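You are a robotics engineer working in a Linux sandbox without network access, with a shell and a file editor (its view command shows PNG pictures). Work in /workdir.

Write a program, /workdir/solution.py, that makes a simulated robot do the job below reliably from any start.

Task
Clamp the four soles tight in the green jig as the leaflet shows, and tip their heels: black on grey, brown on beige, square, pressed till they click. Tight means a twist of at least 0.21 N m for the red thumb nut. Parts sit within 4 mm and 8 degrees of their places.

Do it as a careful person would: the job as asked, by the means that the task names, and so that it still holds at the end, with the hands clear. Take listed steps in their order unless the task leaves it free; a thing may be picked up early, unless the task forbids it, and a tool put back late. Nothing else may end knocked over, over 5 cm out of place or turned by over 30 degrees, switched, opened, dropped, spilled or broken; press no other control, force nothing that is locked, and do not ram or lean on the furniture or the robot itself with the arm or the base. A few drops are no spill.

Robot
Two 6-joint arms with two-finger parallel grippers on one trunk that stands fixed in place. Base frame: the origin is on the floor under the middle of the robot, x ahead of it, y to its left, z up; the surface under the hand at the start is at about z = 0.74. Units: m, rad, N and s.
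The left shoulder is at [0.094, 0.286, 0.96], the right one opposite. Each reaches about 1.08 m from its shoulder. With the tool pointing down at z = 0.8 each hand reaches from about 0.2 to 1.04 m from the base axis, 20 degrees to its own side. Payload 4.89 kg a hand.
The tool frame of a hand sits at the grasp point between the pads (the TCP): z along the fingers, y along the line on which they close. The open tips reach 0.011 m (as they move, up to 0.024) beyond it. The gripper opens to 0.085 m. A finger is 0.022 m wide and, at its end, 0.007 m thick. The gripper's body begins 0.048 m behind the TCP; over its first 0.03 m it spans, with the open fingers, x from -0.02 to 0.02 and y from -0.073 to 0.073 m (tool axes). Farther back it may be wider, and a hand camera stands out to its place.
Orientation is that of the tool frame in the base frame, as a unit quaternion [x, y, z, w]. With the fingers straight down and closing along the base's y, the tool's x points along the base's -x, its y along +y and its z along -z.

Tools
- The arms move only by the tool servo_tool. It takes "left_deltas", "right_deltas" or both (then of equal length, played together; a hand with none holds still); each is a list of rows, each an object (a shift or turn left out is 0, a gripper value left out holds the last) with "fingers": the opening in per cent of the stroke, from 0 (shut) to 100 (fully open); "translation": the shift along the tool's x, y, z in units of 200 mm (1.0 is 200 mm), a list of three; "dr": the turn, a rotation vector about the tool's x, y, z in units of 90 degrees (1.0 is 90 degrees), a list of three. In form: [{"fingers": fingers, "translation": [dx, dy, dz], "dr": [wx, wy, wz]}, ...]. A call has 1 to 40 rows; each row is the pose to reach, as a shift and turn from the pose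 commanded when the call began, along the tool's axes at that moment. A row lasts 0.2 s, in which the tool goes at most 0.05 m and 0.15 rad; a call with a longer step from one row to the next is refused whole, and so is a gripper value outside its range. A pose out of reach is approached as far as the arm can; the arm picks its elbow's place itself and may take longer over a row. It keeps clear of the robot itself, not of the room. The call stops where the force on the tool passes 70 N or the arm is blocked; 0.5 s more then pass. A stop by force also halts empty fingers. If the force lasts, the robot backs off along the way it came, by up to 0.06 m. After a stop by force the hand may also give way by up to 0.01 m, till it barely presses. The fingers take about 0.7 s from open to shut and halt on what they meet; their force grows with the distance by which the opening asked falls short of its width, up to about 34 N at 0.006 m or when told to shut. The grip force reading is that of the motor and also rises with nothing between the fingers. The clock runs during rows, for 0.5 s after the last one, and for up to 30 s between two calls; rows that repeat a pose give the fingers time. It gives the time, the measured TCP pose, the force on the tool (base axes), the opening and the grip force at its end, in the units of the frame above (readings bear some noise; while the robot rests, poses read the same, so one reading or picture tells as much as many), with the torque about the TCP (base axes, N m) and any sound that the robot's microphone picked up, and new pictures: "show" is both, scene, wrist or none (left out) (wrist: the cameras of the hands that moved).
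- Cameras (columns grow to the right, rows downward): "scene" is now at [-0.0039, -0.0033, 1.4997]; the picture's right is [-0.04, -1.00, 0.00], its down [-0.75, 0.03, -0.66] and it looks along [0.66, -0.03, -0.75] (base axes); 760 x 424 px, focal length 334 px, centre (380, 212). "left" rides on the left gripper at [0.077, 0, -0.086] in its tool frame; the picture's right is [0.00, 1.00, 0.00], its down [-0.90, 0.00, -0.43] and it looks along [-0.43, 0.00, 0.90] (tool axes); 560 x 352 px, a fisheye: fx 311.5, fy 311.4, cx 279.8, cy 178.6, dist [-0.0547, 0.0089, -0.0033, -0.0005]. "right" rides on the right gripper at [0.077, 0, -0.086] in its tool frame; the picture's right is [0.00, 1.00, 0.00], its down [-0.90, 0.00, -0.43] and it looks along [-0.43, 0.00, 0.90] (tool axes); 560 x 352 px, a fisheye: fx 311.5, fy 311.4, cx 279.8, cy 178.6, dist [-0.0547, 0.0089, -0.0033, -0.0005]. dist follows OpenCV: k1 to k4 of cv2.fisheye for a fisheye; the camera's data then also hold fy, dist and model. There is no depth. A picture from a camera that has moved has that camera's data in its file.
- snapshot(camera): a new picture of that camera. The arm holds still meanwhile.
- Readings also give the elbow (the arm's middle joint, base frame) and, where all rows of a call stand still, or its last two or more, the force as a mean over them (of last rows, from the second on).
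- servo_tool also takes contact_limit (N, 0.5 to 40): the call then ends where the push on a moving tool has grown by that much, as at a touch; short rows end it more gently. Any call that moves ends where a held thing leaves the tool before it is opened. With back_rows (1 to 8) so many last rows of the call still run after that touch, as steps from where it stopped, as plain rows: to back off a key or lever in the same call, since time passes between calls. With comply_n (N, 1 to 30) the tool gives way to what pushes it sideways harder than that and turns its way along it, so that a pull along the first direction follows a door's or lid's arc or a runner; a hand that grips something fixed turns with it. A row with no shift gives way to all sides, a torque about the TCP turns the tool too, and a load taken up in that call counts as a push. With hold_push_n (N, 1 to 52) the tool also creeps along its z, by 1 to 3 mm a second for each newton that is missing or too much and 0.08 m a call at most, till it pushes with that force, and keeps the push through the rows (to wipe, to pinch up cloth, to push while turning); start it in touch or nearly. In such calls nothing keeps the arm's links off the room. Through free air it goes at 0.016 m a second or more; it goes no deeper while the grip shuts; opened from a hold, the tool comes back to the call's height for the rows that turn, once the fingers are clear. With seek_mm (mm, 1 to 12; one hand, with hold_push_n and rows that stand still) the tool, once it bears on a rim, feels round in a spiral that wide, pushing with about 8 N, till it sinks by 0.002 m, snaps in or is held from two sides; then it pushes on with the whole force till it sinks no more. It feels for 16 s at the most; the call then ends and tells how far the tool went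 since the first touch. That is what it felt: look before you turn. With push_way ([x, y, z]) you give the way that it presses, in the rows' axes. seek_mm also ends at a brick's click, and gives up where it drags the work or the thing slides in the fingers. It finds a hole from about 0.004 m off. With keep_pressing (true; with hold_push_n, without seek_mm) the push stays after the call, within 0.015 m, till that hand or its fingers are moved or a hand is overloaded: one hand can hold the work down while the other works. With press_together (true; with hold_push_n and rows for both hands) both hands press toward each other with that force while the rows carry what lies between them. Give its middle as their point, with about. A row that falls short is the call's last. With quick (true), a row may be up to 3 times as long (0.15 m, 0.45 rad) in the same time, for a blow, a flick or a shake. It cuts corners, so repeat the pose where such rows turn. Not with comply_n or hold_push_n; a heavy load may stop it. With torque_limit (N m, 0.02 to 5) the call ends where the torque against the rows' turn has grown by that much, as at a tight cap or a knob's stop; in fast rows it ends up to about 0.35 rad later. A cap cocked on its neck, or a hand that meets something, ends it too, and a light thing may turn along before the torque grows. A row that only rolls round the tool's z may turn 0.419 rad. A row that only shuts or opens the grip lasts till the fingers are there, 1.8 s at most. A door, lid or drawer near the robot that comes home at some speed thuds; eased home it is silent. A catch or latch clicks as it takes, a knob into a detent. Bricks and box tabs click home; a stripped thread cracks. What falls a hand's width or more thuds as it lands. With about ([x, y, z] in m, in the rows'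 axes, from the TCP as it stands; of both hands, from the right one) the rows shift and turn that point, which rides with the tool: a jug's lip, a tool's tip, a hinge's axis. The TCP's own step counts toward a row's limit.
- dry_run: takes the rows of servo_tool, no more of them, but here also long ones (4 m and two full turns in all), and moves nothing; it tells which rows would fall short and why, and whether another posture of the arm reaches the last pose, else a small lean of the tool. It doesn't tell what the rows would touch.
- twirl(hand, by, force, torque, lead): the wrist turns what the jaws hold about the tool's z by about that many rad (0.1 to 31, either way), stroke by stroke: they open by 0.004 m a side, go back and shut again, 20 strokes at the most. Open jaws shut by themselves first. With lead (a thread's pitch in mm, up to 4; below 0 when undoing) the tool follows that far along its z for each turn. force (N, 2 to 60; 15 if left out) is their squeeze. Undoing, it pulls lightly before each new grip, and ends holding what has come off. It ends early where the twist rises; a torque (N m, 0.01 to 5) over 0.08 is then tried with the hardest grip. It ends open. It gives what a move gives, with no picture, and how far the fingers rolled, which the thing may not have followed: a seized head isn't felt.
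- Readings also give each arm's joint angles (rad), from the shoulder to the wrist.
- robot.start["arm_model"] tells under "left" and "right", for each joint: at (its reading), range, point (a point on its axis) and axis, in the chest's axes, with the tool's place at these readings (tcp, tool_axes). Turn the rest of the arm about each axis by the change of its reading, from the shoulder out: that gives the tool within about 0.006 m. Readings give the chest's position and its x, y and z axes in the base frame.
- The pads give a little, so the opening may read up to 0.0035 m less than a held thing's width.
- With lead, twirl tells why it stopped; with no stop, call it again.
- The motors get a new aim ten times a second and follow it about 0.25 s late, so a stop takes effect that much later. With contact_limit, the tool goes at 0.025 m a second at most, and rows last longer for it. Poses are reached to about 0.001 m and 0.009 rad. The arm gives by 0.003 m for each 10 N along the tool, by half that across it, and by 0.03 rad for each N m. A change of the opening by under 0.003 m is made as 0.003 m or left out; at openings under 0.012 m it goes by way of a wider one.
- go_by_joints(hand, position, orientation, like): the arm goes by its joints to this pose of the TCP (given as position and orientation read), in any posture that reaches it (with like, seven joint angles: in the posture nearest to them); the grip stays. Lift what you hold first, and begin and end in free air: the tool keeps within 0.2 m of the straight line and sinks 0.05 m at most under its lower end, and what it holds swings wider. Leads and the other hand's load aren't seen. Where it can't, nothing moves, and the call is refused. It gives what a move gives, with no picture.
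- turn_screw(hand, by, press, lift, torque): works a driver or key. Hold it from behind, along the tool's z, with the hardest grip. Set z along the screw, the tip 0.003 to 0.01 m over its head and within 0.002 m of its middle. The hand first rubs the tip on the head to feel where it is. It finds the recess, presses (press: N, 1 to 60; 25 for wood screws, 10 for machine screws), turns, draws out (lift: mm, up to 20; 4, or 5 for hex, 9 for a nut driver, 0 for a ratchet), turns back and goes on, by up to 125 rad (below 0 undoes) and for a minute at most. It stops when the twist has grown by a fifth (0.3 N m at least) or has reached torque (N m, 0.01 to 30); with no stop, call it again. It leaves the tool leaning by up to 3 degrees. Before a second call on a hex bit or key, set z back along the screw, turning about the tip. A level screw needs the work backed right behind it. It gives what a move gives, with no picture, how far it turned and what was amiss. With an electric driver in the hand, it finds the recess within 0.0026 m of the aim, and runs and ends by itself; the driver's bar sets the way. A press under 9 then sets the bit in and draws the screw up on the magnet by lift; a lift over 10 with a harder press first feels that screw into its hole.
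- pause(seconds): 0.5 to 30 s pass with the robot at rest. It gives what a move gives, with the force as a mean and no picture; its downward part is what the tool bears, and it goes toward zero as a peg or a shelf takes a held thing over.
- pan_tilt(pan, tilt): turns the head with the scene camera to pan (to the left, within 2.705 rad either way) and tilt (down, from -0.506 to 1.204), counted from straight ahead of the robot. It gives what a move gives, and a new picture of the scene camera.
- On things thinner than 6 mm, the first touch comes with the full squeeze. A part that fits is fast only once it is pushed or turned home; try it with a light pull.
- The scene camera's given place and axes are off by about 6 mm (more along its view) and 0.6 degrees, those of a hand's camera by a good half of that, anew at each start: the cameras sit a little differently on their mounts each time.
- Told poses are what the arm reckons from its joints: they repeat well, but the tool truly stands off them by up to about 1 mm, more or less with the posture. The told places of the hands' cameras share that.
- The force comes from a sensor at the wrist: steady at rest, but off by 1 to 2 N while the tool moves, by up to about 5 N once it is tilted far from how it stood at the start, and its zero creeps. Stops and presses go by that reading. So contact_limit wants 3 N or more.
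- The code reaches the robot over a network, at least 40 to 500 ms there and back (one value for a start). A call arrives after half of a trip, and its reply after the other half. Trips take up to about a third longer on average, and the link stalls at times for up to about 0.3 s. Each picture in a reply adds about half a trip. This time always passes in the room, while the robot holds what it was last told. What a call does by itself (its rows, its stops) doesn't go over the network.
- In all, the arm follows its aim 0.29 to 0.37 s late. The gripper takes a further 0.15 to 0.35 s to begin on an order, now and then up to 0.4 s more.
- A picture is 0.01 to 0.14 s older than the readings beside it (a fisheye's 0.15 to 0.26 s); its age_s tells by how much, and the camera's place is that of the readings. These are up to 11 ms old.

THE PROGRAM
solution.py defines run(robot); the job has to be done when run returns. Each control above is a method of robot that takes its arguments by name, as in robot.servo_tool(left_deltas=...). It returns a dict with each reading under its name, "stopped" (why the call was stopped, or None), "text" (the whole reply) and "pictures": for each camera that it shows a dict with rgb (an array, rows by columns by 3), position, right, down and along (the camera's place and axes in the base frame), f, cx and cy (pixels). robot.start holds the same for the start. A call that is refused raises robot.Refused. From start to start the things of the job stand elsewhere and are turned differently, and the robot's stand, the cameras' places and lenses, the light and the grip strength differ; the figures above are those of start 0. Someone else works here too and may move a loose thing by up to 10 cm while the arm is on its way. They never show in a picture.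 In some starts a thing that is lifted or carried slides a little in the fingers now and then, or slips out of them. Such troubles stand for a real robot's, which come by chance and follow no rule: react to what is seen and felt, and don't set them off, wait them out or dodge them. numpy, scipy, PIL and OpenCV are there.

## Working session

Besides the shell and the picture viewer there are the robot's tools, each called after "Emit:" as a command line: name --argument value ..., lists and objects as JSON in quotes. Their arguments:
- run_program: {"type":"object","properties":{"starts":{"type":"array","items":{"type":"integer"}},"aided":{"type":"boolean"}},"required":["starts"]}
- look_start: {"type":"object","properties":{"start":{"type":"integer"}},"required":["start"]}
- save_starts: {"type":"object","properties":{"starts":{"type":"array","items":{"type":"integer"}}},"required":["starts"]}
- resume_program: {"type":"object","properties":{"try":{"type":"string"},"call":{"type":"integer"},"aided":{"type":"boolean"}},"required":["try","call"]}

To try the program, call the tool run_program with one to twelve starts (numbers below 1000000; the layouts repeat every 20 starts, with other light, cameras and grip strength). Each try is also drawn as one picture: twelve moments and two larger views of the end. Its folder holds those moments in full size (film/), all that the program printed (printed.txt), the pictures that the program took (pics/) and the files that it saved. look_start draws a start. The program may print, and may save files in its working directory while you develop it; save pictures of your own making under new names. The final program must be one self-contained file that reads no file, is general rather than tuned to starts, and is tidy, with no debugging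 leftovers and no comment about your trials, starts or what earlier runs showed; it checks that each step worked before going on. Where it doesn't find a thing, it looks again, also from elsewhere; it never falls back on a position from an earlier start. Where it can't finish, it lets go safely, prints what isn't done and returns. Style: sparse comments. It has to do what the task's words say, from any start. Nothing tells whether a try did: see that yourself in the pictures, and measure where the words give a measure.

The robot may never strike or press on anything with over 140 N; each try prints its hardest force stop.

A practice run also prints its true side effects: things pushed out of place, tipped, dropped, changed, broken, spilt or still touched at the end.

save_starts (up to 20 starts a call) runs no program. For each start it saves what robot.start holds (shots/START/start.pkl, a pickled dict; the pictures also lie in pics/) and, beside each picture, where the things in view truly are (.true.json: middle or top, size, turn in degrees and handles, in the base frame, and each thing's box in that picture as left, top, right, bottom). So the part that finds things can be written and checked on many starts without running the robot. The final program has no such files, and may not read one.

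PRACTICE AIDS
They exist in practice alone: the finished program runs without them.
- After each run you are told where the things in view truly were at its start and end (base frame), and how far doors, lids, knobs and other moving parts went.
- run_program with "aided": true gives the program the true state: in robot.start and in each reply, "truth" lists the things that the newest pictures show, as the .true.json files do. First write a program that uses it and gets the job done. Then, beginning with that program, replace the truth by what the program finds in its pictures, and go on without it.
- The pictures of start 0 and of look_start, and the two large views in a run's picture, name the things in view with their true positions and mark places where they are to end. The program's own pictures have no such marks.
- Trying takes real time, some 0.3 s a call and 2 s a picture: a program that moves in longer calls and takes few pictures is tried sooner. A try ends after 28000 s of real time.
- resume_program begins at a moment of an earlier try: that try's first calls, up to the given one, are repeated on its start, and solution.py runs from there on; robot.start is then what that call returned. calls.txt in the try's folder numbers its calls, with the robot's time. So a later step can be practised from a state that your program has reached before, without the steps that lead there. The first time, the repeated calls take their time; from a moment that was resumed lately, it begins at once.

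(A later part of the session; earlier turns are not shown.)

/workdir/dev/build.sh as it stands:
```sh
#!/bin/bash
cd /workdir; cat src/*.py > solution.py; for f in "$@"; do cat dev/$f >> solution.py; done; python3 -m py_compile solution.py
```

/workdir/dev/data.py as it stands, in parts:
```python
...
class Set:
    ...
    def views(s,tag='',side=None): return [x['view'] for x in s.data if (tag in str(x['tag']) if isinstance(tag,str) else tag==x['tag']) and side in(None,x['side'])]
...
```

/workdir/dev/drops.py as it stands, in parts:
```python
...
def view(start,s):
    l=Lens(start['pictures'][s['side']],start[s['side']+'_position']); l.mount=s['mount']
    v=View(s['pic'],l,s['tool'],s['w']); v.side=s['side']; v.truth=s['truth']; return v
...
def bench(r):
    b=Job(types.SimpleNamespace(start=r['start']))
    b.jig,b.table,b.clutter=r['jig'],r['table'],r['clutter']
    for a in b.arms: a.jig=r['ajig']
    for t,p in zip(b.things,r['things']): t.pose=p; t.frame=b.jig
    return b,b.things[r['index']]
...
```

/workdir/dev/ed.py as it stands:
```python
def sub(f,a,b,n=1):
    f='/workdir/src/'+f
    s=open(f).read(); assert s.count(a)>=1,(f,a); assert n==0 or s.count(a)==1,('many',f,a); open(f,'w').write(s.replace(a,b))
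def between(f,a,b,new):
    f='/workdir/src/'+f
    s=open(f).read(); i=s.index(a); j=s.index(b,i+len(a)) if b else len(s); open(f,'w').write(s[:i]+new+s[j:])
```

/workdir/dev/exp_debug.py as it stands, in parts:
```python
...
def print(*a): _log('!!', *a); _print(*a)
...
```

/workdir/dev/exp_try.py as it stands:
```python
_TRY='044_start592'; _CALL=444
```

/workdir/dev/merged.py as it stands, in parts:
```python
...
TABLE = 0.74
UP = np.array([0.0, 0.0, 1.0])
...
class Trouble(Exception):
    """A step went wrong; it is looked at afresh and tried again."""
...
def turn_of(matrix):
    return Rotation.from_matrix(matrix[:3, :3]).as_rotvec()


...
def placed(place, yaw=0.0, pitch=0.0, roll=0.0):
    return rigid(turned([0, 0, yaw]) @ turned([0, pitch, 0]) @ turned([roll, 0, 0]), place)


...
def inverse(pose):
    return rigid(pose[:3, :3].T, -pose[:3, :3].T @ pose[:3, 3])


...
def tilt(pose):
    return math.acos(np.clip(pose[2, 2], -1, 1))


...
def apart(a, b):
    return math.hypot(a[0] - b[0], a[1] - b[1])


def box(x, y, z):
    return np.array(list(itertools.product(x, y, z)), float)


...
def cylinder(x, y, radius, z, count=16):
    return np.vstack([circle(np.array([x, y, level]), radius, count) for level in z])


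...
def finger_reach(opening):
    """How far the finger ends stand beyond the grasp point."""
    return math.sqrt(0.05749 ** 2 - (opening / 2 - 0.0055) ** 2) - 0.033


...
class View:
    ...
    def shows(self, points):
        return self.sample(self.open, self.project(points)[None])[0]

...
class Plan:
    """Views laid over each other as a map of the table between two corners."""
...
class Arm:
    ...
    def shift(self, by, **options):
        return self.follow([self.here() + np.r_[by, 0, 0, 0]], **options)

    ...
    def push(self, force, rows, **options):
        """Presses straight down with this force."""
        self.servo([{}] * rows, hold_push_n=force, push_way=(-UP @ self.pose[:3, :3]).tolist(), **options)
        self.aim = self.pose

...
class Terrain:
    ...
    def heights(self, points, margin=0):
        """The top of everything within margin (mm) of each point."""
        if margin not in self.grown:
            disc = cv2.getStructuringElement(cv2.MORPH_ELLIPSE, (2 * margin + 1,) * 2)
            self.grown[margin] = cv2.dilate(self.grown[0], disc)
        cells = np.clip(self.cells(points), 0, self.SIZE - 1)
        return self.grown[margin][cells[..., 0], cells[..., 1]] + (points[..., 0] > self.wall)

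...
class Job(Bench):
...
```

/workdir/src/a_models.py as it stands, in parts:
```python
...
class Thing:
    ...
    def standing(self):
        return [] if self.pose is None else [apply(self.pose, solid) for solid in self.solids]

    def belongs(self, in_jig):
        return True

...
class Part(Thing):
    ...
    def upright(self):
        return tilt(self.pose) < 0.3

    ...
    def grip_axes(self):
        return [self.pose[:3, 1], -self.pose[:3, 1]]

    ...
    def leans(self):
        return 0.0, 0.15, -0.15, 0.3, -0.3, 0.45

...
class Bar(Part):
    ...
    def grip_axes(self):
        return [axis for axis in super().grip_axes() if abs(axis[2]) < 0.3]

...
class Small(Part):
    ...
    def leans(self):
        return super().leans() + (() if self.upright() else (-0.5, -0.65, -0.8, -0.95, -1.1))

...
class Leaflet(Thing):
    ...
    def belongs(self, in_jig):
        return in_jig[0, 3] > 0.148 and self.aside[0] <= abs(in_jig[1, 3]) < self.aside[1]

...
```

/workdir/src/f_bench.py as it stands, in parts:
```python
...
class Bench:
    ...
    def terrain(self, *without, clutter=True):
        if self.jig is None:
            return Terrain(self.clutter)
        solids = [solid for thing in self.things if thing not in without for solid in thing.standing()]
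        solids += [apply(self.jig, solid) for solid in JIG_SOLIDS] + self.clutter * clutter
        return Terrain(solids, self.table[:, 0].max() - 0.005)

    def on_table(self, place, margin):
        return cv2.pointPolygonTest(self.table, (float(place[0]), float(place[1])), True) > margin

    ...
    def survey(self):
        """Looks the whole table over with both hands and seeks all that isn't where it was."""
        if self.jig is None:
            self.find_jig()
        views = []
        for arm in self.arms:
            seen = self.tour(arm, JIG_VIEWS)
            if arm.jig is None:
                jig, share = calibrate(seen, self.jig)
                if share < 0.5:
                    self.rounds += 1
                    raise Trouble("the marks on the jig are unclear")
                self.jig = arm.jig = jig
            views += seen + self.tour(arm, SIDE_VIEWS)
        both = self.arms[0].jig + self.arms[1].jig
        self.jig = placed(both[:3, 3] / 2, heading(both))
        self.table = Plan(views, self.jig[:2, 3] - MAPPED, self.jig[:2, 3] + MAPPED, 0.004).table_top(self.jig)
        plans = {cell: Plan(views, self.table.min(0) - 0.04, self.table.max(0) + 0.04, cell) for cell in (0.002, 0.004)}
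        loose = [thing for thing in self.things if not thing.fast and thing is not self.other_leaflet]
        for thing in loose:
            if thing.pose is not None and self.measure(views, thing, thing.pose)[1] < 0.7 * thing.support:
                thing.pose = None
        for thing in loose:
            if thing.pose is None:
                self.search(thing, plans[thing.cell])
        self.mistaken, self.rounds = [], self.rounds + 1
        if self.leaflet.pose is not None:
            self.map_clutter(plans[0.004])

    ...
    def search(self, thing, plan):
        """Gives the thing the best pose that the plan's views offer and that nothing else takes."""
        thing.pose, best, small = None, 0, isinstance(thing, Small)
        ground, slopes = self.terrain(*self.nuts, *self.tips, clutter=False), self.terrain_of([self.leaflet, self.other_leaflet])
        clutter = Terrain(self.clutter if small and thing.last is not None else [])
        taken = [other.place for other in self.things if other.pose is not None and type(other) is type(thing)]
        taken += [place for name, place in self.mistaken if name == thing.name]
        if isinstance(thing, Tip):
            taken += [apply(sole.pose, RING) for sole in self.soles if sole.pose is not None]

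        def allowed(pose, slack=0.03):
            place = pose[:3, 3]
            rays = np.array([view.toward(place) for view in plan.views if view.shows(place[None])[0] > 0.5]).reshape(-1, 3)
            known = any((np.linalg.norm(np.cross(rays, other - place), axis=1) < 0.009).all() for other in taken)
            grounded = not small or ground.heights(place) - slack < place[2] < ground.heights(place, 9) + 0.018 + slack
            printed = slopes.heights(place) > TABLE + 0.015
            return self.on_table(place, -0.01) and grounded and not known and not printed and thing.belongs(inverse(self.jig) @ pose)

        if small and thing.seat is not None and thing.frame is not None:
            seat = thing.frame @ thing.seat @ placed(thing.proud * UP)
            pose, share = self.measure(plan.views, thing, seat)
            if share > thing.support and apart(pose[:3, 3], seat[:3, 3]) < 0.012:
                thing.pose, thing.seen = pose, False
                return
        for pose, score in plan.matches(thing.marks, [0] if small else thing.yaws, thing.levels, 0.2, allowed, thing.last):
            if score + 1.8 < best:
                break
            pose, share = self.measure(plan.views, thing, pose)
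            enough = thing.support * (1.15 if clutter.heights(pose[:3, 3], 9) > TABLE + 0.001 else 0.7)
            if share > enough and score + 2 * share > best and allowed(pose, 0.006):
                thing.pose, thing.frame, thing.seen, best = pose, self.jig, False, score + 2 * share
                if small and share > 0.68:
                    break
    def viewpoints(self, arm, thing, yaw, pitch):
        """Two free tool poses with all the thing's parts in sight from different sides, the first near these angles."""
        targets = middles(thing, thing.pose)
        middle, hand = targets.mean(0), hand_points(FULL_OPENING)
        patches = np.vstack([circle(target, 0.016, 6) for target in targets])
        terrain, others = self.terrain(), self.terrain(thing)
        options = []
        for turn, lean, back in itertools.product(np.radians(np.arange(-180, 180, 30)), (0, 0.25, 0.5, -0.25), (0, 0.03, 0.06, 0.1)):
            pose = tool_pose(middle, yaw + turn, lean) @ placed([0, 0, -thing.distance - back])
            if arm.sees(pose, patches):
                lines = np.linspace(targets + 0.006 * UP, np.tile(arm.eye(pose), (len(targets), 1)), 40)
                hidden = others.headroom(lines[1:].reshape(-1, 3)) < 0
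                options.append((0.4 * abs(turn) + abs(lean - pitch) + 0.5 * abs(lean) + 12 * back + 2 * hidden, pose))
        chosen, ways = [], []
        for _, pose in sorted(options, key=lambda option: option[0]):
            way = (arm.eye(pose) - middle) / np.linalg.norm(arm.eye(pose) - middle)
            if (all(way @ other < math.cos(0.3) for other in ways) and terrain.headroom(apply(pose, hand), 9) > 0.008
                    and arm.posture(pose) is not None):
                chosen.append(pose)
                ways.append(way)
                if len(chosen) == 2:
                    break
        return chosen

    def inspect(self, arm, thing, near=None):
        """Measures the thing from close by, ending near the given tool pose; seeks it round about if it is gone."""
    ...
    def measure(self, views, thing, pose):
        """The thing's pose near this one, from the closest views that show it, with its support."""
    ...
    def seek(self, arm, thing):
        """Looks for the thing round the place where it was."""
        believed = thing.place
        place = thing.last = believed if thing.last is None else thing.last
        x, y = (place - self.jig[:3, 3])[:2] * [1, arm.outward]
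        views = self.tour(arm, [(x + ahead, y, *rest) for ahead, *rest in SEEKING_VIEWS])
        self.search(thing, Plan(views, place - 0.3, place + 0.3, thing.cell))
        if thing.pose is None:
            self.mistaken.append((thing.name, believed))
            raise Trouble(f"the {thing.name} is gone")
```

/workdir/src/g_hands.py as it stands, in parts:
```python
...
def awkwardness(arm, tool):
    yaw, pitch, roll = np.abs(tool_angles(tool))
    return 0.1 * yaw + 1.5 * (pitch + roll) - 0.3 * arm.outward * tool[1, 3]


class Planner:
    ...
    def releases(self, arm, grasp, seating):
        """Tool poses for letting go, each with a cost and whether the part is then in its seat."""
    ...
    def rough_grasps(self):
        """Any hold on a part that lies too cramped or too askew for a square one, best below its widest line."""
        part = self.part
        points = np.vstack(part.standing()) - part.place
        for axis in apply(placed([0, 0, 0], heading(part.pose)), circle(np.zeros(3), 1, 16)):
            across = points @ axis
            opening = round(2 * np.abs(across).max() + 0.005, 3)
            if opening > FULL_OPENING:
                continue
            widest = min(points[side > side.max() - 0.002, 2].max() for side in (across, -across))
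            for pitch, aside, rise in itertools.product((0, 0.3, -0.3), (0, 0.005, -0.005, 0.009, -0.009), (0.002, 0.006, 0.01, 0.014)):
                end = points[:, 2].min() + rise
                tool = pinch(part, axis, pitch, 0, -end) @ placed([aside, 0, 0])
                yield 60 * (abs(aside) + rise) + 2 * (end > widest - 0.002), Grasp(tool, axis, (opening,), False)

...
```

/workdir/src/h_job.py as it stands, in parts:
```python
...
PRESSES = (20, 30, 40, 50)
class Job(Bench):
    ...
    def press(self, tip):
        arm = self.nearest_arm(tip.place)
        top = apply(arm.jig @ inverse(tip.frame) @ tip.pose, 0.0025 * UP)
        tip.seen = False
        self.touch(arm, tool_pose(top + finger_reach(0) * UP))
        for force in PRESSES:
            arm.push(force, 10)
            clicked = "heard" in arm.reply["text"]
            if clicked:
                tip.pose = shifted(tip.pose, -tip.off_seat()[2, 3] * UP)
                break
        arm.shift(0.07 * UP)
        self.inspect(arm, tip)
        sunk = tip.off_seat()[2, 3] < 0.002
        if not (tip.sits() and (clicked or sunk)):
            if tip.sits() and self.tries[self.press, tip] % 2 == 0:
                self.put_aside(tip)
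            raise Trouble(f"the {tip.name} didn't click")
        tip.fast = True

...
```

```bash
cd /workdir; cut -c1-220 runs/045_start592/log.txt
```

```text
[0 0s] PUT brown tip [0.8227 0.0091 0.8061] cpu 1
[3 1633s]   saw brown tip q0.11 [0.8215 0.0116 0.8027] yaw 3 tilt 20.1 moved 4.4 seat [-2.8  3.3  2.6] 2.1 
[3 1633s] SEEK brown tip [0.8227 0.0091 0.8061]
[6 1649s]   found [0.7969 0.0107 0.7662] tilt 0
[8 1658s]   saw brown tip q0.75 [0.7977 0.0103 0.7642] yaw 166 tilt 46.1 moved 2.2  
[8 1658s] PUT brown tip [0.7977 0.0103 0.7642] cpu 6
[10 1667s]   saw brown tip q0.74 [0.7977 0.0111 0.7646] yaw 163 tilt 133.0 moved 0.9  
[10 1667s]   take left [0.7929 0.0125 0.7906] [-0.3  0.  -0. ] 0.023 ROUGH -> [ 0.4519 -0.      0.7744] [0. 0. 0.] 0.023 False
[17 1682s]   held w 0.0181 off [-0.1  0.1  0.6]
[21 1695s]   hover off [-0.3  0.2 11.7] w 0.0181 
[22 1698s]     servo_tool {'contact_limit': 3} left [ 0.4517 -0.      0.7745] F [-0.2, 0.4, 0.5] w 0.0181 stopped in row 15 (left hand): touch
[24 1701s] PUT brown tip [0.4569 0.0001 0.7479] cpu 13
[26 1708s]   saw brown tip q0.83 [0.4563 0.0001 0.7424] yaw -178 tilt 180.0 moved 5.5  
[26 1708s]   take left [ 0.457  -0.0163  0.7623] [-1.53 -1.1   0.  ] 0.028  -> [ 0.437  -0.      0.7679] [0.   0.47 0.  ] 0.028 False
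[30 1722s]   held w 0.0181 off [ 0.3 -0.   0. ]
[35 1734s]   hover off [-0.3 -0.2 12.3] w 0.0181 
[36 1738s]     servo_tool {'contact_limit': 3} left [ 0.4366 -0.0003  0.7659] F [-0.1, 0.3, 1.2] w 0.0181 stopped in row 17 (left hand): touch
[38 1741s] PUT brown tip [ 0.4565 -0.0003  0.7494] cpu 18
[41 1752s]   saw right beige sole q0.96 [0.7184 0.0088 0.7523] yaw 0 tilt 0.2 moved 2.6 seat [0.3 1.3 0.3] 0.4 
[43 1761s]   saw brown tip q0.76 [ 0.4561 -0.0003  0.7486] yaw 0 tilt 90.0 moved 0.9  
[43 1761s]   take left [ 0.4694 -0.0003  0.7708] [ 0.   -0.95  0.  ] 0.028  -> [0.8241 0.0317 0.819 ] [-1.56  0.62 -0.  ] 0.028 True
[47 1774s]   held w 0.0181 off [-0.4  0.2  0.2]
[51 1793s]   hover off [-0.3  0.1 14.3] w 0.0181 
[52 1796s]     servo_tool {'contact_limit': 3} left [0.8238 0.0317 0.8238] F [-0.2, 1.0, 0.1] w 0.0181 stopped in row 12 (left hand): touch
[53 1798s]     servo_tool {'contact_limit': 6} left [0.824  0.0313 0.8215] F [-0.4, 0.4, 1.1] w 0.0181 stopped in row 8 (left hand): touch
[54 1807s]     servo_tool {'hold_push_n': 10, 'seek_mm': 3} left [0.8233 0.0301 0.8175] F [1.0, 1.8, 0.1] w 0.0181 the left tool went since the first touch: [-0.0007, -0.0012, -0.0036]|stopped in row 5 (left hand): it sa
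[55 1808s]     servo_tool {'contact_limit': 3} left [0.8234 0.0303 0.8174] F [-0.4, 1.2, 0.3] w 0.0181 stopped in row 4 (left hand): touch
[60 1819s]   saw brown tip q0.63 [0.8227 0.0085 0.8063] yaw -3 tilt 12.7 moved 1.4 seat [-1.4 -1.1  6. ] -3.5 
[60 1819s] PRESS brown tip [0.8227 0.0085 0.8063] cpu 29
[65 1831s]     servo_tool {'contact_limit': 3} left [0.8218 0.0078 0.8319] F [-0.8, 0.6, 1.5] w 0.0 stopped in row 9 (left hand): touch
[66 1834s]     servo_tool {'hold_push_n': 20} left [0.822  0.0071 0.8298] F [-4.7, 0.3, 21.2] w 0.0 
[67 1837s]     servo_tool {'hold_push_n': 30} left [0.8226 0.007  0.8255] F [-7.5, 2.0, 29.3] w 0.0 heard: snap
[70 1844s]   saw brown tip q0.64 [0.8233 0.0077 0.8   ] yaw -1 tilt 0.0 moved 0.9 seat [-0.9 -1.8 -0.2] -1.7 
[71 1851s] !! The soles are clamped and the heels are tipped.
[71 1851s] END cpu 31
```

```bash
cd /workdir/dev; export OMP_NUM_THREADS=1 OPENBLAS_NUM_THREADS=1; cat tseek.py | head -60; time python3 tseek.py '04*' | tail -30
```

```text
# benchmark of the searches after a loss; truth from the aided views or the next good inspection
from odd import *
import multiprocessing as mp
np.set_printoptions(precision=3,suppress=True,linewidth=200)
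KEYS={'red nut':'red thumb','black tip':'black peg','brown tip':'brown peg'}
def cases(pats):
    out=[]
    for r in [r.split('/')[-2] for p in pats for r in sorted(glob.glob('/workdir/runs/%s/odd.pkl'%p))]:
        d=odd(r); last={}
        for i,s in enumerate(d.get('seeks',[])):
            if s['name'] not in KEYS or not s['far']: continue
            call=s['far'][-1]['call']; b,th=state(d,s)
            others=[t.place for t in b.things if t.name==th.name and t is not th and t.pose is not None]
            ts=[np.array(t['centre']) for x in s['far'] for t in x['truth'] or [] if KEYS[s['name']] in t['name'] and all(apart(t['centre'],o)>.012 for o in others)]
            later=[x for x in d['shots'] if x['index']==s['index'] and x['views'][-1]['call']>call and x['q']>.62]
            true=ts[0] if ts else later[0]['pose'][:3,3] if later else None
            first=not(s['index'] in last and true is not None and last[s['index']] is not None and apart(true,last[s['index']])<.01); last[s['index']]=true
            if true is not None: out.append((r,i,call,true,first))
    return out
def load(r,i):
    d=odd(r); s=d['seeks'][i]; b,th=state(d,s); return b,th,s,[sview(d,x) for x in s['far']]
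def one(c):
    cv2.setNumThreads(1); r,i,call,true,first=c; b,th,s,views=load(r,i); t=time.process_time(); at=s['at']
    shown=sum(v.shows(true[None])[0]>.5 for v in views)
    th.pose=placed([*at,.76]); th.last=th.place
    b.search(th,Plan(views,at-.3,at+.3,th.cell))
    e=None if th.pose is None else apart(th.place,true)
    return (e is not None and e<.015, shown, '%s:%d call %d %s at %s true %s dist %.2f shown %d -> %s %.0fs'%(r,i,call,th.name,at,true,apart(at,true),shown,'none' if e is None else '%s err %.3f'%(th.place,e),time.process_time()-t))
if __name__=='__main__':
    cs=[c for c in cases(sys.argv[1:]) if c[4]]; print(len(cs))
    with mp.Pool(2) as p: R=p.map(one,cs,1)
    for ok,sh,t in R:
        if not ok: print(t)
    print('found',sum(r[0] for r in R),'of',len(R),'; shown',sum(r[1]>0 for r in R))
120
040_start566:2 call 220 red nut at [0.745 0.428] true [0.757 0.235 0.749] dist 0.19 shown 1 -> none 1s
040_start579:2 call 263 red nut at [0.747 0.099] true [0.816 0.437 0.755] dist 0.35 shown 1 -> none 0s
042_start585:2 call 256 red nut at [0.699 0.011] true [0.878 0.364 0.749] dist 0.40 shown 0 -> none 1s
043_start585:0 call 8 black tip at [0.68  0.254] true [0.724 0.147 0.803] dist 0.12 shown 1 -> [0.726 0.167 0.772] err 0.020 9s
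044_start587:3 call 324 black tip at [0.723 0.173] true [0.722 0.215 0.742] dist 0.04 shown 3 -> [0.722 0.094 0.801] err 0.121 1s
044_start592:3 call 447 brown tip at [0.823 0.009] true [0.824 0.102 0.798] dist 0.09 shown 3 -> [0.797 0.011 0.766] err 0.095 1s
found 114 of 120 ; shown 119
real	1m56.005s
user	3m37.181s
sys	0m3.361s
```

```bash
cd /workdir; cp -r src bak/src_045; dev/build.sh; awk '{ if (length($0)>130) c++; if (length($0)>m) m=length($0) } END {print c, m, NR}' solution.py; awk 'length($0)>135 {print FILENAME":"FNR": "length($0)}' src/*.py; grep -n "#" solution.py | cut -c1-170; python3 -m pyflakes solution.py 2>&1 | head; grep -n "open(\|pickle\|truth" solution.py; grep -n "\[3[12][0-9] \|\[33[0-9] " runs/044_start587/log.txt | cut -c1-180
```

```text
12 144 1731
src/a_models.py:117: 137
src/c_fit.py:91: 137
src/f_bench.py:220: 144
src/f_bench.py:235: 137
src/g_hands.py:110: 136
src/g_hands.py:129: 138
21:# ---------------------------------------------------------------- geometry
136:# ---------------------------------------------------------------- the kit
137:# The jig's frame lies on its plate between the studs, x toward the heels.
421:# ---------------------------------------------------------------- cameras
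423:# Mean and spread of log(red / green), log(blue / green) and log brightness, the last against the table's.
527:# ---------------------------------------------------------------- fitting shapes to pictures
663:# ---------------------------------------------------------------- searching
765:# ---------------------------------------------------------------- arms
932:# ---------------------------------------------------------------- room to move
1019:# ---------------------------------------------------------------- looking
1021:# Where an arm looks from: ahead of and outward from the jig, height over the table, outward yaw, pitch.
1279:# ---------------------------------------------------------------- choosing a grasp
1451:# ---------------------------------------------------------------- the job
python3.13: No module named pyflakes
132:[314 1246s]   held w 0.018 off [0.  0.1 0. ]
133:[316 1256s] INJECT black tip [0.7224 0.1801 0.7718]
134:[320 1261s] SEEK black tip [0.7227 0.1728 0.8035]
135:[324 1274s]   found [0.7222 0.094  0.8013] tilt 21
136:[324 1274s] !! Trying to set a black tip on the left grey sole: the black tip slipped out.
137:[324 1274s] PUT black tip [0.7222 0.094  0.8013] cpu 98
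138:[326 1283s]   saw black tip q0.00 [0.7236 0.0935 0.7948] yaw 0 tilt 0.0 moved 6.6 seat [ 0.3 -0.2 -5.3] -0.2 
139:[326 1283s] SEEK black tip [0.7222 0.094  0.8013]
140:[329 1296s]   found [0.7225 0.0944 0.8006] tilt 21
141:[331 1305s]   saw black tip q0.49 [0.7222 0.0931 0.7968] yaw -0 tilt 0.0 moved 4.0 seat [-1.1 -0.5 -3.3] -0.7 
142:[331 1305s] SEEK black tip [0.7225 0.0944 0.8006]
143:[334 1319s]   found [0.7224 0.0943 0.8008] tilt 20
144:[336 1328s]   saw black tip q0.00 [0.7244 0.0943 0.7868] yaw -49 tilt 56.1 moved 14.1 seat [  1.1   0.6 -13.3] 40.4 
145:[336 1328s] SEEK black tip [0.7224 0.0943 0.8008]
146:[339 1343s]   found [0.7224 0.0947 0.801 ] tilt 21
```

```bash
cd /workdir; sed -n 146,175p runs/044_start587/log.txt | cut -c1-200
```

```text
[339 1343s]   found [0.7224 0.0947 0.801 ] tilt 21
[341 1354s]   saw black tip q0.00 [0.7208 0.0963 0.7878] yaw 16 tilt 52.1 moved 13.4 seat [ -2.5   2.6 -12.3] 15.7 
[341 1354s] SEEK black tip [0.7224 0.0947 0.801 ]
[344 1371s]   found [0.722  0.0954 0.8061] tilt 27
[344 1371s] !! Trying to set a black tip on the left grey sole: the black tip is not to be made out.
[344 1371s] PUT black tip [0.722  0.0954 0.8061] cpu 111
[346 1383s]   saw black tip q0.36 [0.7229 0.095  0.7972] yaw 6 tilt 0.0 moved 9.0 seat [-0.4  1.3 -3. ] 5.3 
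[346 1383s] SEEK black tip [0.722  0.0954 0.8061]
[349 1399s]   found [0.722  0.0941 0.8015] tilt 25
[351 1410s]   saw black tip q0.00 [0.7222 0.0949 0.7936] yaw 91 tilt 0.0 moved 8.0 seat [-1.1  1.3 -6.6] 0.6 
[351 1410s] SEEK black tip [0.722  0.0941 0.8015]
[354 1426s]   found [0.7222 0.2146 0.7424] tilt 180
[357 1442s]   saw black tip q0.76 [0.7215 0.2146 0.7424] yaw -167 tilt 180.0 moved 0.7  
[357 1442s]   take left [0.7184 0.2275 0.7645] [ 1.81 -0.95  0.  ] 0.028  -> [ 0.3853 -0.      0.7674] [0.   0.62 0.  ] 0.028 False
[364 1461s]   held w 0.018 off [ 0.5  0.6 -0.5]
[368 1480s]   hover off [-0.4  0.4 12.2] w 0.018 
[369 1484s]     servo_tool {'contact_limit': 3} left [0.3856 0.0004 0.7666] F [4.2, 1.9, 1.0] w 0.018 stopped in row 17 (left hand): touch
[371 1487s] PUT black tip [0.4072 0.0004 0.7528] cpu 127
[374 1498s]   saw left grey sole q0.99 [0.6178 0.0929 0.7519] yaw 0 tilt 0.1 moved 0.3 seat [-1.   0.3 -0.1] 0.4 
[376 1505s]   saw black tip q0.75 [0.4068 0.0012 0.7484] yaw 0 tilt 90.0 moved 4.5  
[376 1505s]   take left [0.42   0.0018 0.7705] [ 0.04 -0.95 -0.  ] 0.028  -> [0.7012 0.0934 0.8189] [0.01 0.62 0.  ] 0.028 True
[381 1519s]   held w 0.018 off [-0.5  0.4  0.3]
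[383 1522s]     servo_tool {} left [0.42   0.0988 0.7869] F [-0.3, -3.4, 0.0] w 0.0 stopped in row 8 (left hand): the held thing left the tool
[384 1523s] SEEK black tip [0.4073 0.0983 0.7645]
[388 1537s]   found [0.4017 0.0547 0.7472] tilt 56
[388 1537s] !! Trying to set a black tip on the left grey sole: the black tip slipped out.
[388 1537s] PUT black tip [0.4017 0.0547 0.7472] cpu 138
[390 1546s]   saw left grey sole q0.94 [0.6177 0.093  0.7519] yaw 0 tilt 0.3 moved 0.1 seat [-1.   0.4 -0.1] 0.4 
[392 1555s]   saw black tip q0.68 [0.4013 0.0547 0.7492] yaw -11 tilt 53.8 moved 2.0  
[392 1555s]   take left [0.4109 0.0533 0.7686] [-0.18 -0.8  -0.02] 0.028  -> [0.713  0.0937 0.8254] [ 0.01  0.14 -0.  ] 0.028 True
```

```bash
cd /workdir; python3 - <<'E'
import glob,re,numpy as np
T=[];S=[];N=[]
for f in sorted(glob.glob('runs/0[34]*_start*/log.txt')):
    L=open(f).read().split('\n')
    for i,l in enumerate(L):
        if "{'hold_push_n': 20}" in l:
            z=lambda s: float(re.findall(r'\[([^\]]*)\] F',s)[0].split()[2])
            t=z(L[i-1]) if 'contact_limit' in L[i-1] else None
            j=i; snap=False
            while 'hold_push_n' in L[j]:
                snap|='snap' in L[j]; last=L[j]; j+=1
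            T.append(t); 
            if not snap: print(f, L[i-2][:120], '\n   ', L[i-1][:120], '\n   ', last[:120], '\n   ', L[j][:160])
            else: S.append((z(last), float(re.findall(r"n': (\d+)",last)[0])))
print(len(T), sum(t is None for t in T)); T=np.array([t for t in T if t]); print(np.percentile(T,[0,1,5,50,95,100]))
S=np.array(S)
for F in (20,30,40,50):
    s=S[S[:,1]==F,0]
    if len(s): print(F,len(s),np.percentile(s,[0,5,50,95,100]))
E
```

```text
161 0
[0.8291  0.82964 0.8309  0.8324  0.8352  0.8382 ]
20 81 [0.8258 0.826  0.8266 0.8273 0.8279]
30 80 [0.8253   0.8257   0.8264   0.827005 0.8274  ]
```

```bash
cd /workdir; cat runs/0[34]*_start*/log.txt | grep -o "heard: [a-z ,]*" | sort | uniq -c; grep -h "twirl" runs/044_start59[0-2]/log.txt | cut -c1-330 | head -14
python3 - <<'E'
import sys; sys.path.insert(0,'/workdir/dev')
from ed import *
sub('f_bench.py','''        taken = [other.place for other in self.things if other.pose is not None and type(other) is type(thing)]
        taken += [place for name, place in self.mistaken if name == thing.name]
''','''        mistaken = [place for name, place in self.mistaken if name == thing.name]
        taken = [other.place for other in self.things if other.pose is not None and type(other) is type(thing)] + mistaken
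''')
sub('f_bench.py','''        if small and thing.seat is not None and thing.frame is not None:
            seat = thing.frame @ thing.seat @ placed(thing.proud * UP)
            pose, share = self.measure(plan.views, thing, seat)
            if share > thing.support and apart(pose[:3, 3], seat[:3, 3]) < 0.012:
                thing.pose, thing.seen = pose, False
                return
''','''        if small and thing.seat is not None and thing.last is not None:
            seat = thing.frame @ thing.seat @ placed(thing.proud * UP)
            if apart(thing.last, seat[:3, 3]) < 0.02 and all(apart(place, seat[:3, 3]) > 0.012 for place in mistaken):
                pose, share = self.measure(plan.views, thing, seat)
                if share > thing.support and apart(pose[:3, 3], seat[:3, 3]) < 0.012:
                    thing.pose, thing.seen = pose, False
                    return
''')
sub('h_job.py','''        arm.shift(0.07 * UP)
        self.inspect(arm, tip)
''','''        bare = arm.pose[2, 3] - finger_reach(0) < (arm.jig @ tip.seat)[2, 3] - 0.001
        arm.shift(0.07 * UP)
        if bare and not clicked:
            self.mistaken.append((tip.name, tip.place))
            self.seek(arm, tip)
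            raise Trouble("the heel is bare")
        self.inspect(arm, tip)
''')
E
grep -n "\.frame\b" src/*.py | cut -c1-170
```

```text
    161 heard: snap
[373 1198s]     twirl {'hand': 'left', 'by': 12, 'force': 15, 'torque': 0.3, 'lead': 1.25} left [0.758  0.195  0.8153] F [1.1, -0.1, -0.1] w 0.0443 fingers rolled: 12.008|strokes: 5
[377 1253s]     twirl {'hand': 'left', 'by': 12, 'force': 15, 'torque': 0.3, 'lead': 1.25} left [0.758  0.1956 0.8133] F [0.7, 0.0, 0.5] w 0.0443 fingers rolled: 12.008|strokes: 5
[381 1307s]     twirl {'hand': 'left', 'by': 12, 'force': 15, 'torque': 0.3, 'lead': 1.25} left [0.7576 0.1952 0.8123] F [1.3, -0.7, -0.3] w 0.0443 fingers rolled: 12.008|strokes: 5
[384 1334s]     twirl {'hand': 'left', 'by': 12, 'force': 15, 'torque': 0.3, 'lead': 1.25} left [0.7579 0.1947 0.8124] F [0.6, 0.4, -0.2] w 0.044 fingers rolled: 1.885|strokes: 3|stopped: the twist at the wrist rose to the torque asked for
[394 1394s]     twirl {'hand': 'left', 'by': 12, 'force': 15, 'torque': 0.3, 'lead': 1.25} left [0.7579 0.0048 0.8155] F [0.7, 0.1, -0.8] w 0.044 fingers rolled: 12.008|strokes: 5
[396 1446s]     twirl {'hand': 'left', 'by': 12, 'force': 15, 'torque': 0.3, 'lead': 1.25} left [0.7584 0.0052 0.814 ] F [0.3, -0.8, -0.4] w 0.044 fingers rolled: 12.008|strokes: 5
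[398 1500s]     twirl {'hand': 'left', 'by': 12, 'force': 15, 'torque': 0.3, 'lead': 1.25} left [0.758  0.005  0.8129] F [0.9, -0.3, 0.0] w 0.044 fingers rolled: 12.008|strokes: 5
[402 1527s]     twirl {'hand': 'left', 'by': 12, 'force': 15, 'torque': 0.3, 'lead': 1.25} left [0.7585 0.0048 0.8133] F [0.3, -0.9, -0.9] w 0.044 fingers rolled: 1.606|strokes: 4|stopped: the twist at the wrist rose to the torque asked for
[411 1556s]     twirl {'hand': 'left', 'by': 12, 'force': 15, 'torque': 0.3, 'lead': 1.25} left [0.7571 0.1951 0.8089] F [0.8, -1.0, 0.1] w 0.0448 fingers rolled: 0.0|strokes: 2|stopped: the twist at the wrist rose to the torque asked for
[422 1588s]     twirl {'hand': 'left', 'by': 12, 'force': 15, 'torque': 0.3, 'lead': 1.25} left [0.7577 0.0053 0.8087] F [0.2, -0.9, -0.2] w 0.0451 fingers rolled: 0.279|strokes: 2|stopped: the twist at the wrist rose to the torque asked for
[197 624s]     twirl {'hand': 'left', 'by': 12, 'force': 15, 'torque': 0.3, 'lead': 1.25} left [0.7575 0.2455 0.8149] F [-0.2, 0.2, -0.4] w 0.0444 fingers rolled: 12.008|strokes: 5
[199 677s]     twirl {'hand': 'left', 'by': 12, 'force': 15, 'torque': 0.3, 'lead': 1.25} left [0.7574 0.2454 0.8122] F [0.1, 0.7, -0.6] w 0.044 fingers rolled: 12.008|strokes: 5
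[201 729s]     twirl {'hand': 'left', 'by': 12, 'force': 15, 'torque': 0.3, 'lead': 1.25} left [0.7571 0.2458 0.8102] F [-0.3, 0.3, 0.0] w 0.044 fingers rolled: 12.008|strokes: 5
[205 757s]     twirl {'hand': 'left', 'by': 12, 'force': 15, 'torque': 0.3, 'lead': 1.25} left [0.7572 0.2456 0.8103] F [-0.6, 0.1, -0.2] w 0.0444 fingers rolled: 1.815|strokes: 3|stopped: the twist at the wrist rose to the torque asked for
src/a_models.py:34:        self.name, self.pose, self.frame, self.last = name, None, None, None
src/a_models.py:72:        return inverse(self.frame @ self.seat) @ (self.pose if pose is None else pose)
src/a_models.py:75:        return self.frame is not None and self.seat is not None and math.hypot(*self.off_seat(pose)[:2, 3]) < 0.006
src/f_bench.py:156:            seat = thing.frame @ thing.seat @ placed(thing.proud * UP)
src/f_bench.py:168:                thing.pose, thing.frame, thing.seen, best = pose, self.jig, False, score + 2 * share
src/f_bench.py:208:                thing.pose, thing.frame = pose, arm.jig
src/h_job.py:97:        tip.seat = inverse(sole.frame) @ sole.pose @ placed(RING + 0.0025 * UP)
src/h_job.py:163:        part.pose, part.frame = arm.pose @ arm.hold, arm.jig
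src/h_job.py:249:        top = apply(arm.jig @ inverse(tip.frame) @ tip.pose, 0.0025 * UP)
```

```bash
cd /workdir; cat > dev/exp_bare.py <<'E'
_init2 = Job.__init__
def _bare(self, robot):
    _init2(self, robot)
    t = self.tips[0]
    for p in self.soles + [self.bar] + self.nuts: p.fast = p.seen = True
    for n in self.nuts: n.twists = 2
    t.frame = self.jig; t.pose = self.jig @ t.seat; t.seen = True; t.fast = False; t.last = t.place
    del self.tips[1:]
Job.__init__ = _bare
E
echo "_TRY='044_start587'; _CALL=324" > dev/exp_try.py; dev/build.sh exp_debug.py exp_try.py exp_resume.py exp_bare.py
```

```text
(no output)
```

Emit:
resume_program --try "044_start587" --call 324

```text
start 587: the program ran to its end; ended at 1588 s after 99 calls; force stops 0; side effects: none; picture: runs/046_start587/film.png
truly, at the start (base frame, m): left grey sandal sole middle [0.618, 0.213, 0.763], turned -178.0 degrees; right grey sandal sole middle [0.618, -0.313, 0.763], turned 179.0 degrees; left beige sandal sole middle [0.592, 0.342, 0.763], turned 172.0 degrees; right beige sandal sole middle [0.608, -0.422, 0.763], turned 178.0 degrees; clamp bar middle [0.802, -0.06, 0.747], turned -92.0 degrees; red thumb nut middle [0.786, 0.229, 0.749], turned -131.0 degrees; red thumb nut middle [0.83, 0.3, 0.749], turned -76.0 degrees; black peg tip middle [0.791, -0.25, 0.748], turned 117.0 degrees; black peg tip middle [0.719, -0.104, 0.76], turned -144.0 degrees; brown peg tip middle [0.776, -0.511, 0.748], turned -64.0 degrees; brown peg tip middle [0.848, -0.286, 0.748], turned 42.0 degrees; seat core middle [0.55, 0.475, 0.748], turned -90.0 degrees; water coupling middle [0.645, 0.475, 0.772], turned 90.0 degrees; tip holder middle [0.805, -0.365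, 0.753], turned -90.0 degrees; tipping leaflet middle [0.937, -0.05, 0.873], turned -90.0 degrees; copper sprue bush middle [0.7, 0.475, 0.762], turned -90.0 degrees
truly, at the end (base frame, m): left grey sandal sole middle [0.618, 0.094, 0.775], turned -180.0 degrees; right grey sandal sole middle [0.618, -0.004, 0.775], turned 180.0 degrees; left beige sandal sole middle [0.618, -0.096, 0.775], turned -180.0 degrees; right beige sandal sole middle [0.618, -0.193, 0.775], turned -180.0 degrees; clamp bar middle [0.657, -0.05, 0.773], turned -90.0 degrees; red thumb nut middle [0.658, -0.145, 0.789], turned -148.0 degrees; red thumb nut middle [0.658, 0.045, 0.789], turned -107.0 degrees; black peg tip middle [0.356, -0.1, 0.749], turned 120.0 degrees; black peg tip middle [0.724, 0.093, 0.794], turned 90.0 degrees; brown peg tip middle [0.776, -0.511, 0.748], turned -64.0 degrees; cavity block middle [0.55, 0.552, 0.766], turned -90.0 degrees; brass thumb nut middle [0.53, 0.64, 0.749], turned 90.0 degrees; core pin middle [0.53, 0.715, 0.758], turned -90.0 degrees; seat core middle [0.55, 0.475, 0.748], turned -90.0 degrees; cavity block middle [0.65, 0.552, 0.766], turned 90.0 degrees; water coupling middle [0.645, 0.475, 0.772], turned 90.0 degrees
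Trying to press the black tip into the left grey sole: the heel is bare.
Trying to set a black tip on the left grey sole: the black tip slipped out.
Trying to set a black tip on the left grey sole: the black tip slipped out.
The soles are clamped and the heels are tipped.
```

```bash
cd /workdir; cut -c1-190 runs/046_start587/log.txt | head -24
```

```text
[0 0s] PRESS black tip [0.7234 0.0936 0.8001] cpu 1
[7 1290s]     servo_tool {'contact_limit': 3} left [0.7239 0.0944 0.8205] F [0.2, 0.2, 3.3] w 0.0 stopped in row 13 (left hand): touch
[8 1293s]     servo_tool {'hold_push_n': 20} left [0.7235 0.0938 0.8101] F [-5.3, 1.8, 20.1] w 0.0 
[9 1296s]     servo_tool {'hold_push_n': 30} left [0.7236 0.0939 0.8088] F [-6.0, 1.0, 28.7] w 0.0 
[10 1299s]     servo_tool {'hold_push_n': 40} left [0.7236 0.094  0.8076] F [-11.9, 4.3, 40.7] w 0.0 
[11 1301s]     servo_tool {'hold_push_n': 50} left [0.7238 0.0938 0.8072] F [-13.5, 4.9, 51.1] w 0.0 
[12 1303s] SEEK black tip [0.7234 0.0936 0.8001]
[15 1315s]   found [0.7222 0.2149 0.7424] tilt 180
[15 1315s] !! Trying to press the black tip into the left grey sole: the heel is bare.
[15 1315s] PUT black tip [0.7222 0.2149 0.7424] cpu 2
[17 1328s]   saw black tip q0.75 [0.7217 0.2148 0.7424] yaw 13 tilt 180.0 moved 0.6  
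[17 1328s]   take left [0.7186 0.2277 0.7645] [ 1.8  -0.95  0.  ] 0.028  -> [ 0.3853 -0.      0.7674] [0.   0.62 0.  ] 0.028 False
[23 1343s]   held w 0.018 off [-0.5 -0.2  0.2]
[26 1362s]   hover off [-0.1 -0.3 12.2] w 0.018 
[27 1366s]     servo_tool {'contact_limit': 3} left [ 0.3846 -0.0001  0.7666] F [3.7, 1.8, 1.1] w 0.018 stopped in row 16 (left hand): touch
[29 1368s] PUT black tip [ 0.4068 -0.0001  0.7533] cpu 9
[32 1378s]   saw left grey sole q0.99 [0.618  0.0927 0.7517] yaw 0 tilt 0.1 moved 0.4 seat [-0.8  0.1 -0.3] 0.4 
[34 1385s]   saw black tip q0.74 [ 0.406  -0.0005  0.7489] yaw -5 tilt 90.0 moved 4.5  
[34 1385s]   take left [ 0.4193 -0.0005  0.771 ] [ 0.   -0.95  0.  ] 0.028  -> [0.7015 0.0932 0.8186] [0.01 0.62 0.  ] 0.028 True
[38 1396s]   held w 0.018 off [ 0.4 -0.1  0.4]
[40 1406s]     servo_tool {} left [0.6226 0.1801 0.7929] F [2.2, 0.9, 0.2] w 0.0 stopped in row 40 (left hand): the held thing left the tool
[41 1407s] SEEK black tip [0.6371 0.1803 0.771 ]
[45 1420s]   found [0.6295 0.1794 0.7424] tilt 180
[45 1420s] !! Trying to set a black tip on the left grey sole: the black tip slipped out.
```

```bash
cd /workdir; python3 - <<'E'
import sys; sys.path.insert(0,'/workdir/dev')
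from ed import *
sub('h_job.py','''        for force in PRESSES:
            arm.push(force, 10)
''','''        for force in PRESSES:
            if arm.pose[2, 3] - finger_reach(0) < (arm.jig @ tip.seat)[2, 3] - 0.001:
                arm.shift(0.07 * UP)
                self.mistaken.append((tip.name, tip.place))
                self.seek(arm, tip)
                raise Trouble("the heel is bare")
            arm.push(force, 10)
''')
sub('h_job.py','''        bare = arm.pose[2, 3] - finger_reach(0) < (arm.jig @ tip.seat)[2, 3] - 0.001
        arm.shift(0.07 * UP)
        if bare and not clicked:
            self.mistaken.append((tip.name, tip.place))
            self.seek(arm, tip)
            raise Trouble("the heel is bare")
''','''        arm.shift(0.07 * UP)
''')
E
awk 'length($0)>130 {print FILENAME":"FNR": "$0}' src/*.py
```

```text
src/a_models.py:83:         return square and tilt(off) < self.slant and math.hypot(*off[:2, 3]) < self.play and -0.004 < off[2, 3] < self.proud + 0.004
src/a_models.py:117:     solids += [cylinder(x, 0, radius, (0, top)) for x, radius, top in ((0.1, 0.023, 0.013), (0.103, 0.017, 0.02), (0.105, 0.012, 0.027))]
src/a_models.py:119:     room = [box((-0.14, 0.02), (-0.052, 0.052), [0]), box((0.005, 0.053), (-0.06, 0.06), [0]), box((0, 0.143), (-0.035, 0.035), [0])]
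src/c_fit.py:91:         outer = [((pixels[:, None] - others) * normals).sum(-1).max(1) > 0.5 for (pixels, _), (others, normals) in zip(rims, rims[::-1])]
src/f_bench.py:153:             return self.on_table(place, -0.01) and grounded and not known and not printed and thing.belongs(inverse(self.jig) @ pose)
src/f_bench.py:179:         for turn, lean, back in itertools.product(np.radians(np.arange(-180, 180, 30)), (0, 0.25, 0.5, -0.25), (0, 0.03, 0.06, 0.1)):
src/f_bench.py:221:         views = sorted((view for view in views if view.shows(targets).max() > 0.5), key=lambda view: np.linalg.norm(view.eye - targets.mean(0)))
src/f_bench.py:236:         settled = [other.place for other in self.parts if other is not thing and other.name == thing.name and (other.fast or other.seen)]
src/g_hands.py:53:             if (self.terrain.heights(points, 9).max() < TABLE + 0.001 and apart(spot, self.part.place) > 0.03 * self.part.upright()
src/g_hands.py:95:         for axis, pitch, roll, (rank, depth) in itertools.product(part.grip_axes(), part.leans(), part.rolls, enumerate(part.depths)):
src/g_hands.py:110:             for pitch, aside, rise in itertools.product((0, 0.3, -0.3), (0, 0.005, -0.005, 0.009, -0.009), (0.002, 0.006, 0.01, 0.014)):
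src/g_hands.py:129:             releases = [(cost + cramped + more + awkwardness(arm, release) + 0.1 * np.linalg.norm(turn_of(inverse(grasp.tool) @ release)),
```

```bash
cd /workdir; python3 - <<'E'
import sys; sys.path.insert(0,'/workdir/dev')
from ed import *
sub('a_models.py','''        return square and tilt(off) < self.slant and math.hypot(*off[:2, 3]) < self.play and -0.004 < off[2, 3] < self.proud + 0.004
''','''        home = math.hypot(*off[:2, 3]) < self.play and -0.004 < off[2, 3] < self.proud + 0.004
        return square and home and tilt(off) < self.slant
''')
sub('a_models.py','''    solids += [cylinder(x, 0, radius, (0, top)) for x, radius, top in ((0.1, 0.023, 0.013), (0.103, 0.017, 0.02), (0.105, 0.012, 0.027))]
''','''    solids += [cylinder(x, 0, radius, (0, top))
               for x, radius, top in ((0.1, 0.023, 0.013), (0.103, 0.017, 0.02), (0.105, 0.012, 0.027))]
''')
sub('a_models.py','''    room = [box((-0.14, 0.02), (-0.052, 0.052), [0]), box((0.005, 0.053), (-0.06, 0.06), [0]), box((0, 0.143), (-0.035, 0.035), [0])]
''','''    room = [box(span, (-half, half), [0]) for span, half in (((-0.14, 0.02), 0.052), ((0.005, 0.053), 0.06), ((0, 0.143), 0.035))]
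''')
sub('c_fit.py','''        outer = [((pixels[:, None] - others) * normals).sum(-1).max(1) > 0.5 for (pixels, _), (others, normals) in zip(rims, rims[::-1])]
''','''        outer = [((pixels[:, None] - others) * normals).sum(-1).max(1) > 0.5
                 for (pixels, _), (others, normals) in zip(rims, rims[::-1])]
''')
sub('f_bench.py','''            return self.on_table(place, -0.01) and grounded and not known and not printed and thing.belongs(inverse(self.jig) @ pose)
''','''            possible = self.on_table(place, -0.01) and thing.belongs(inverse(self.jig) @ pose)
            return possible and grounded and not known and not printed
''')
sub('f_bench.py','''        options = []
        for turn, lean, back in itertools.product(np.radians(np.arange(-180, 180, 30)), (0, 0.25, 0.5, -0.25), (0, 0.03, 0.06, 0.1)):
''','''        options, turns = [], np.radians(np.arange(-180, 180, 30))
        for turn, lean, back in itertools.product(turns, (0, 0.25, 0.5, -0.25), (0, 0.03, 0.06, 0.1)):
''')
sub('f_bench.py','''        views = sorted((view for view in views if view.shows(targets).max() > 0.5), key=lambda view: np.linalg.norm(view.eye - targets.mean(0)))
''','''        views = [view for view in views if view.shows(targets).max() > 0.5]
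        views.sort(key=lambda view: np.linalg.norm(view.eye - targets.mean(0)))
''')
sub('f_bench.py','''        settled = [other.place for other in self.parts if other is not thing and other.name == thing.name and (other.fast or other.seen)]
        if sunk or any(np.linalg.norm(place - found[:3, 3]) < 0.014 for place in settled):
''','''        twins = [other for other in self.parts if other is not thing and other.name == thing.name and (other.fast or other.seen)]
        if sunk or any(np.linalg.norm(twin.place - found[:3, 3]) < 0.014 for twin in twins):
''')
sub('g_hands.py','''            if (self.terrain.heights(points, 9).max() < TABLE + 0.001 and apart(spot, self.part.place) > 0.03 * self.part.upright()
                    and all(bench.on_table(spot + corner, 0.02) for corner in (points.min(0) - spot, points.max(0) - spot))):
''','''            bare = self.terrain.heights(points, 9).max() < TABLE + 0.001
            inside = bench.on_table(points.min(0), 0.02) and bench.on_table(points.max(0), 0.02)
            if bare and inside and apart(spot, self.part.place) > 0.03 * self.part.upright():
''')
sub('g_hands.py','''        for axis, pitch, roll, (rank, depth) in itertools.product(part.grip_axes(), part.leans(), part.rolls, enumerate(part.depths)):
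            for along in part.alongs:
''','''        for axis, pitch, roll in itertools.product(part.grip_axes(), part.leans(), part.rolls):
            for (rank, depth), along in itertools.product(enumerate(part.depths), part.alongs):
''')
sub('g_hands.py','''        points = np.vstack(part.standing()) - part.place
''','''        points, asides = np.vstack(part.standing()) - part.place, (0, 0.005, -0.005, 0.009, -0.009)
''')
sub('g_hands.py','''itertools.product((0, 0.3, -0.3), (0, 0.005, -0.005, 0.009, -0.009), (0.002, 0.006, 0.01, 0.014))''','''itertools.product((0, 0.3, -0.3), asides, (0.002, 0.006, 0.01, 0.014))''')
sub('g_hands.py','''            releases = [(cost + cramped + more + awkwardness(arm, release) + 0.1 * np.linalg.norm(turn_of(inverse(grasp.tool) @ release)),
                         release, seats) for more, release, seats in self.releases(arm, grasp, seating) if -release[2, 2] > 0.35]
''','''            releases = []
            for more, release, seats in self.releases(arm, grasp, seating):
                if -release[2, 2] > 0.35:
                    swing = np.linalg.norm(turn_of(inverse(grasp.tool) @ release))
                    releases.append((cost + cramped + more + awkwardness(arm, release) + 0.1 * swing, release, seats))
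''')
E
awk 'length($0)>130 {print FILENAME":"FNR": "$0}' src/*.py; grep -n "\.seen" src/*.py | cut -c1-160
```

```text
src/a_models.py:35:        self.seen = self.fast = False
src/f_bench.py:161:                    thing.pose, thing.seen = pose, False
src/f_bench.py:169:                thing.pose, thing.frame, thing.seen, best = pose, self.jig, False, score + 2 * share
src/f_bench.py:199:        thing.seen = False
src/f_bench.py:208:                thing.seen = np.linalg.norm(pose[:3, 3] - thing.place) < 0.015
src/f_bench.py:210:                if thing.seen:
src/f_bench.py:238:        twins = [other for other in self.parts if other is not thing and other.name == thing.name and (other.fast or other.seen)]
src/h_job.py:21:            if not part.fast and not (part.seen and part.sits()):
src/h_job.py:31:                if not (tip.seen and tip.sits()):
src/h_job.py:112:        if not part.seen:
src/h_job.py:139:        part.pose, part.seen = shifted(part.pose, shift), False
src/h_job.py:149:        part.seen = False
src/h_job.py:170:                other.seen &= other.fast or other.pose is None or apart(other.place, part.place) > 0.3
src/h_job.py:250:        tip.seen = False
```

```bash
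cd /workdir; python3 - <<'E'
import sys; sys.path.insert(0,'/workdir/dev')
from ed import *
sub('f_bench.py','''< 0.7 * thing.support:
                thing.pose = None
''','''< 0.7 * thing.support:
                thing.pose, thing.seen = None, False
''')
sub('f_bench.py','''        thing.pose, best, small = None, 0, isinstance(thing, Small)
''','''        thing.pose, thing.seen, best, small = None, False, 0, isinstance(thing, Small)
''')
sub('f_bench.py','''                    thing.pose, thing.seen = pose, False
''','''                    thing.pose = pose
''')
sub('f_bench.py','''thing.pose, thing.frame, thing.seen, best = pose, self.jig, False, score + 2 * share''','''thing.pose, thing.frame, best = pose, self.jig, score + 2 * share''')
sub('f_bench.py','''        self.search(thing, Plan(views, place - 0.3, place + 0.3, thing.cell))
''','''        thing.pose = None
        if views:
            self.search(thing, Plan(views, place - 0.3, place + 0.3, thing.cell))
''')
E
dev/build.sh exp_debug.py
```

```text
(no output)
```

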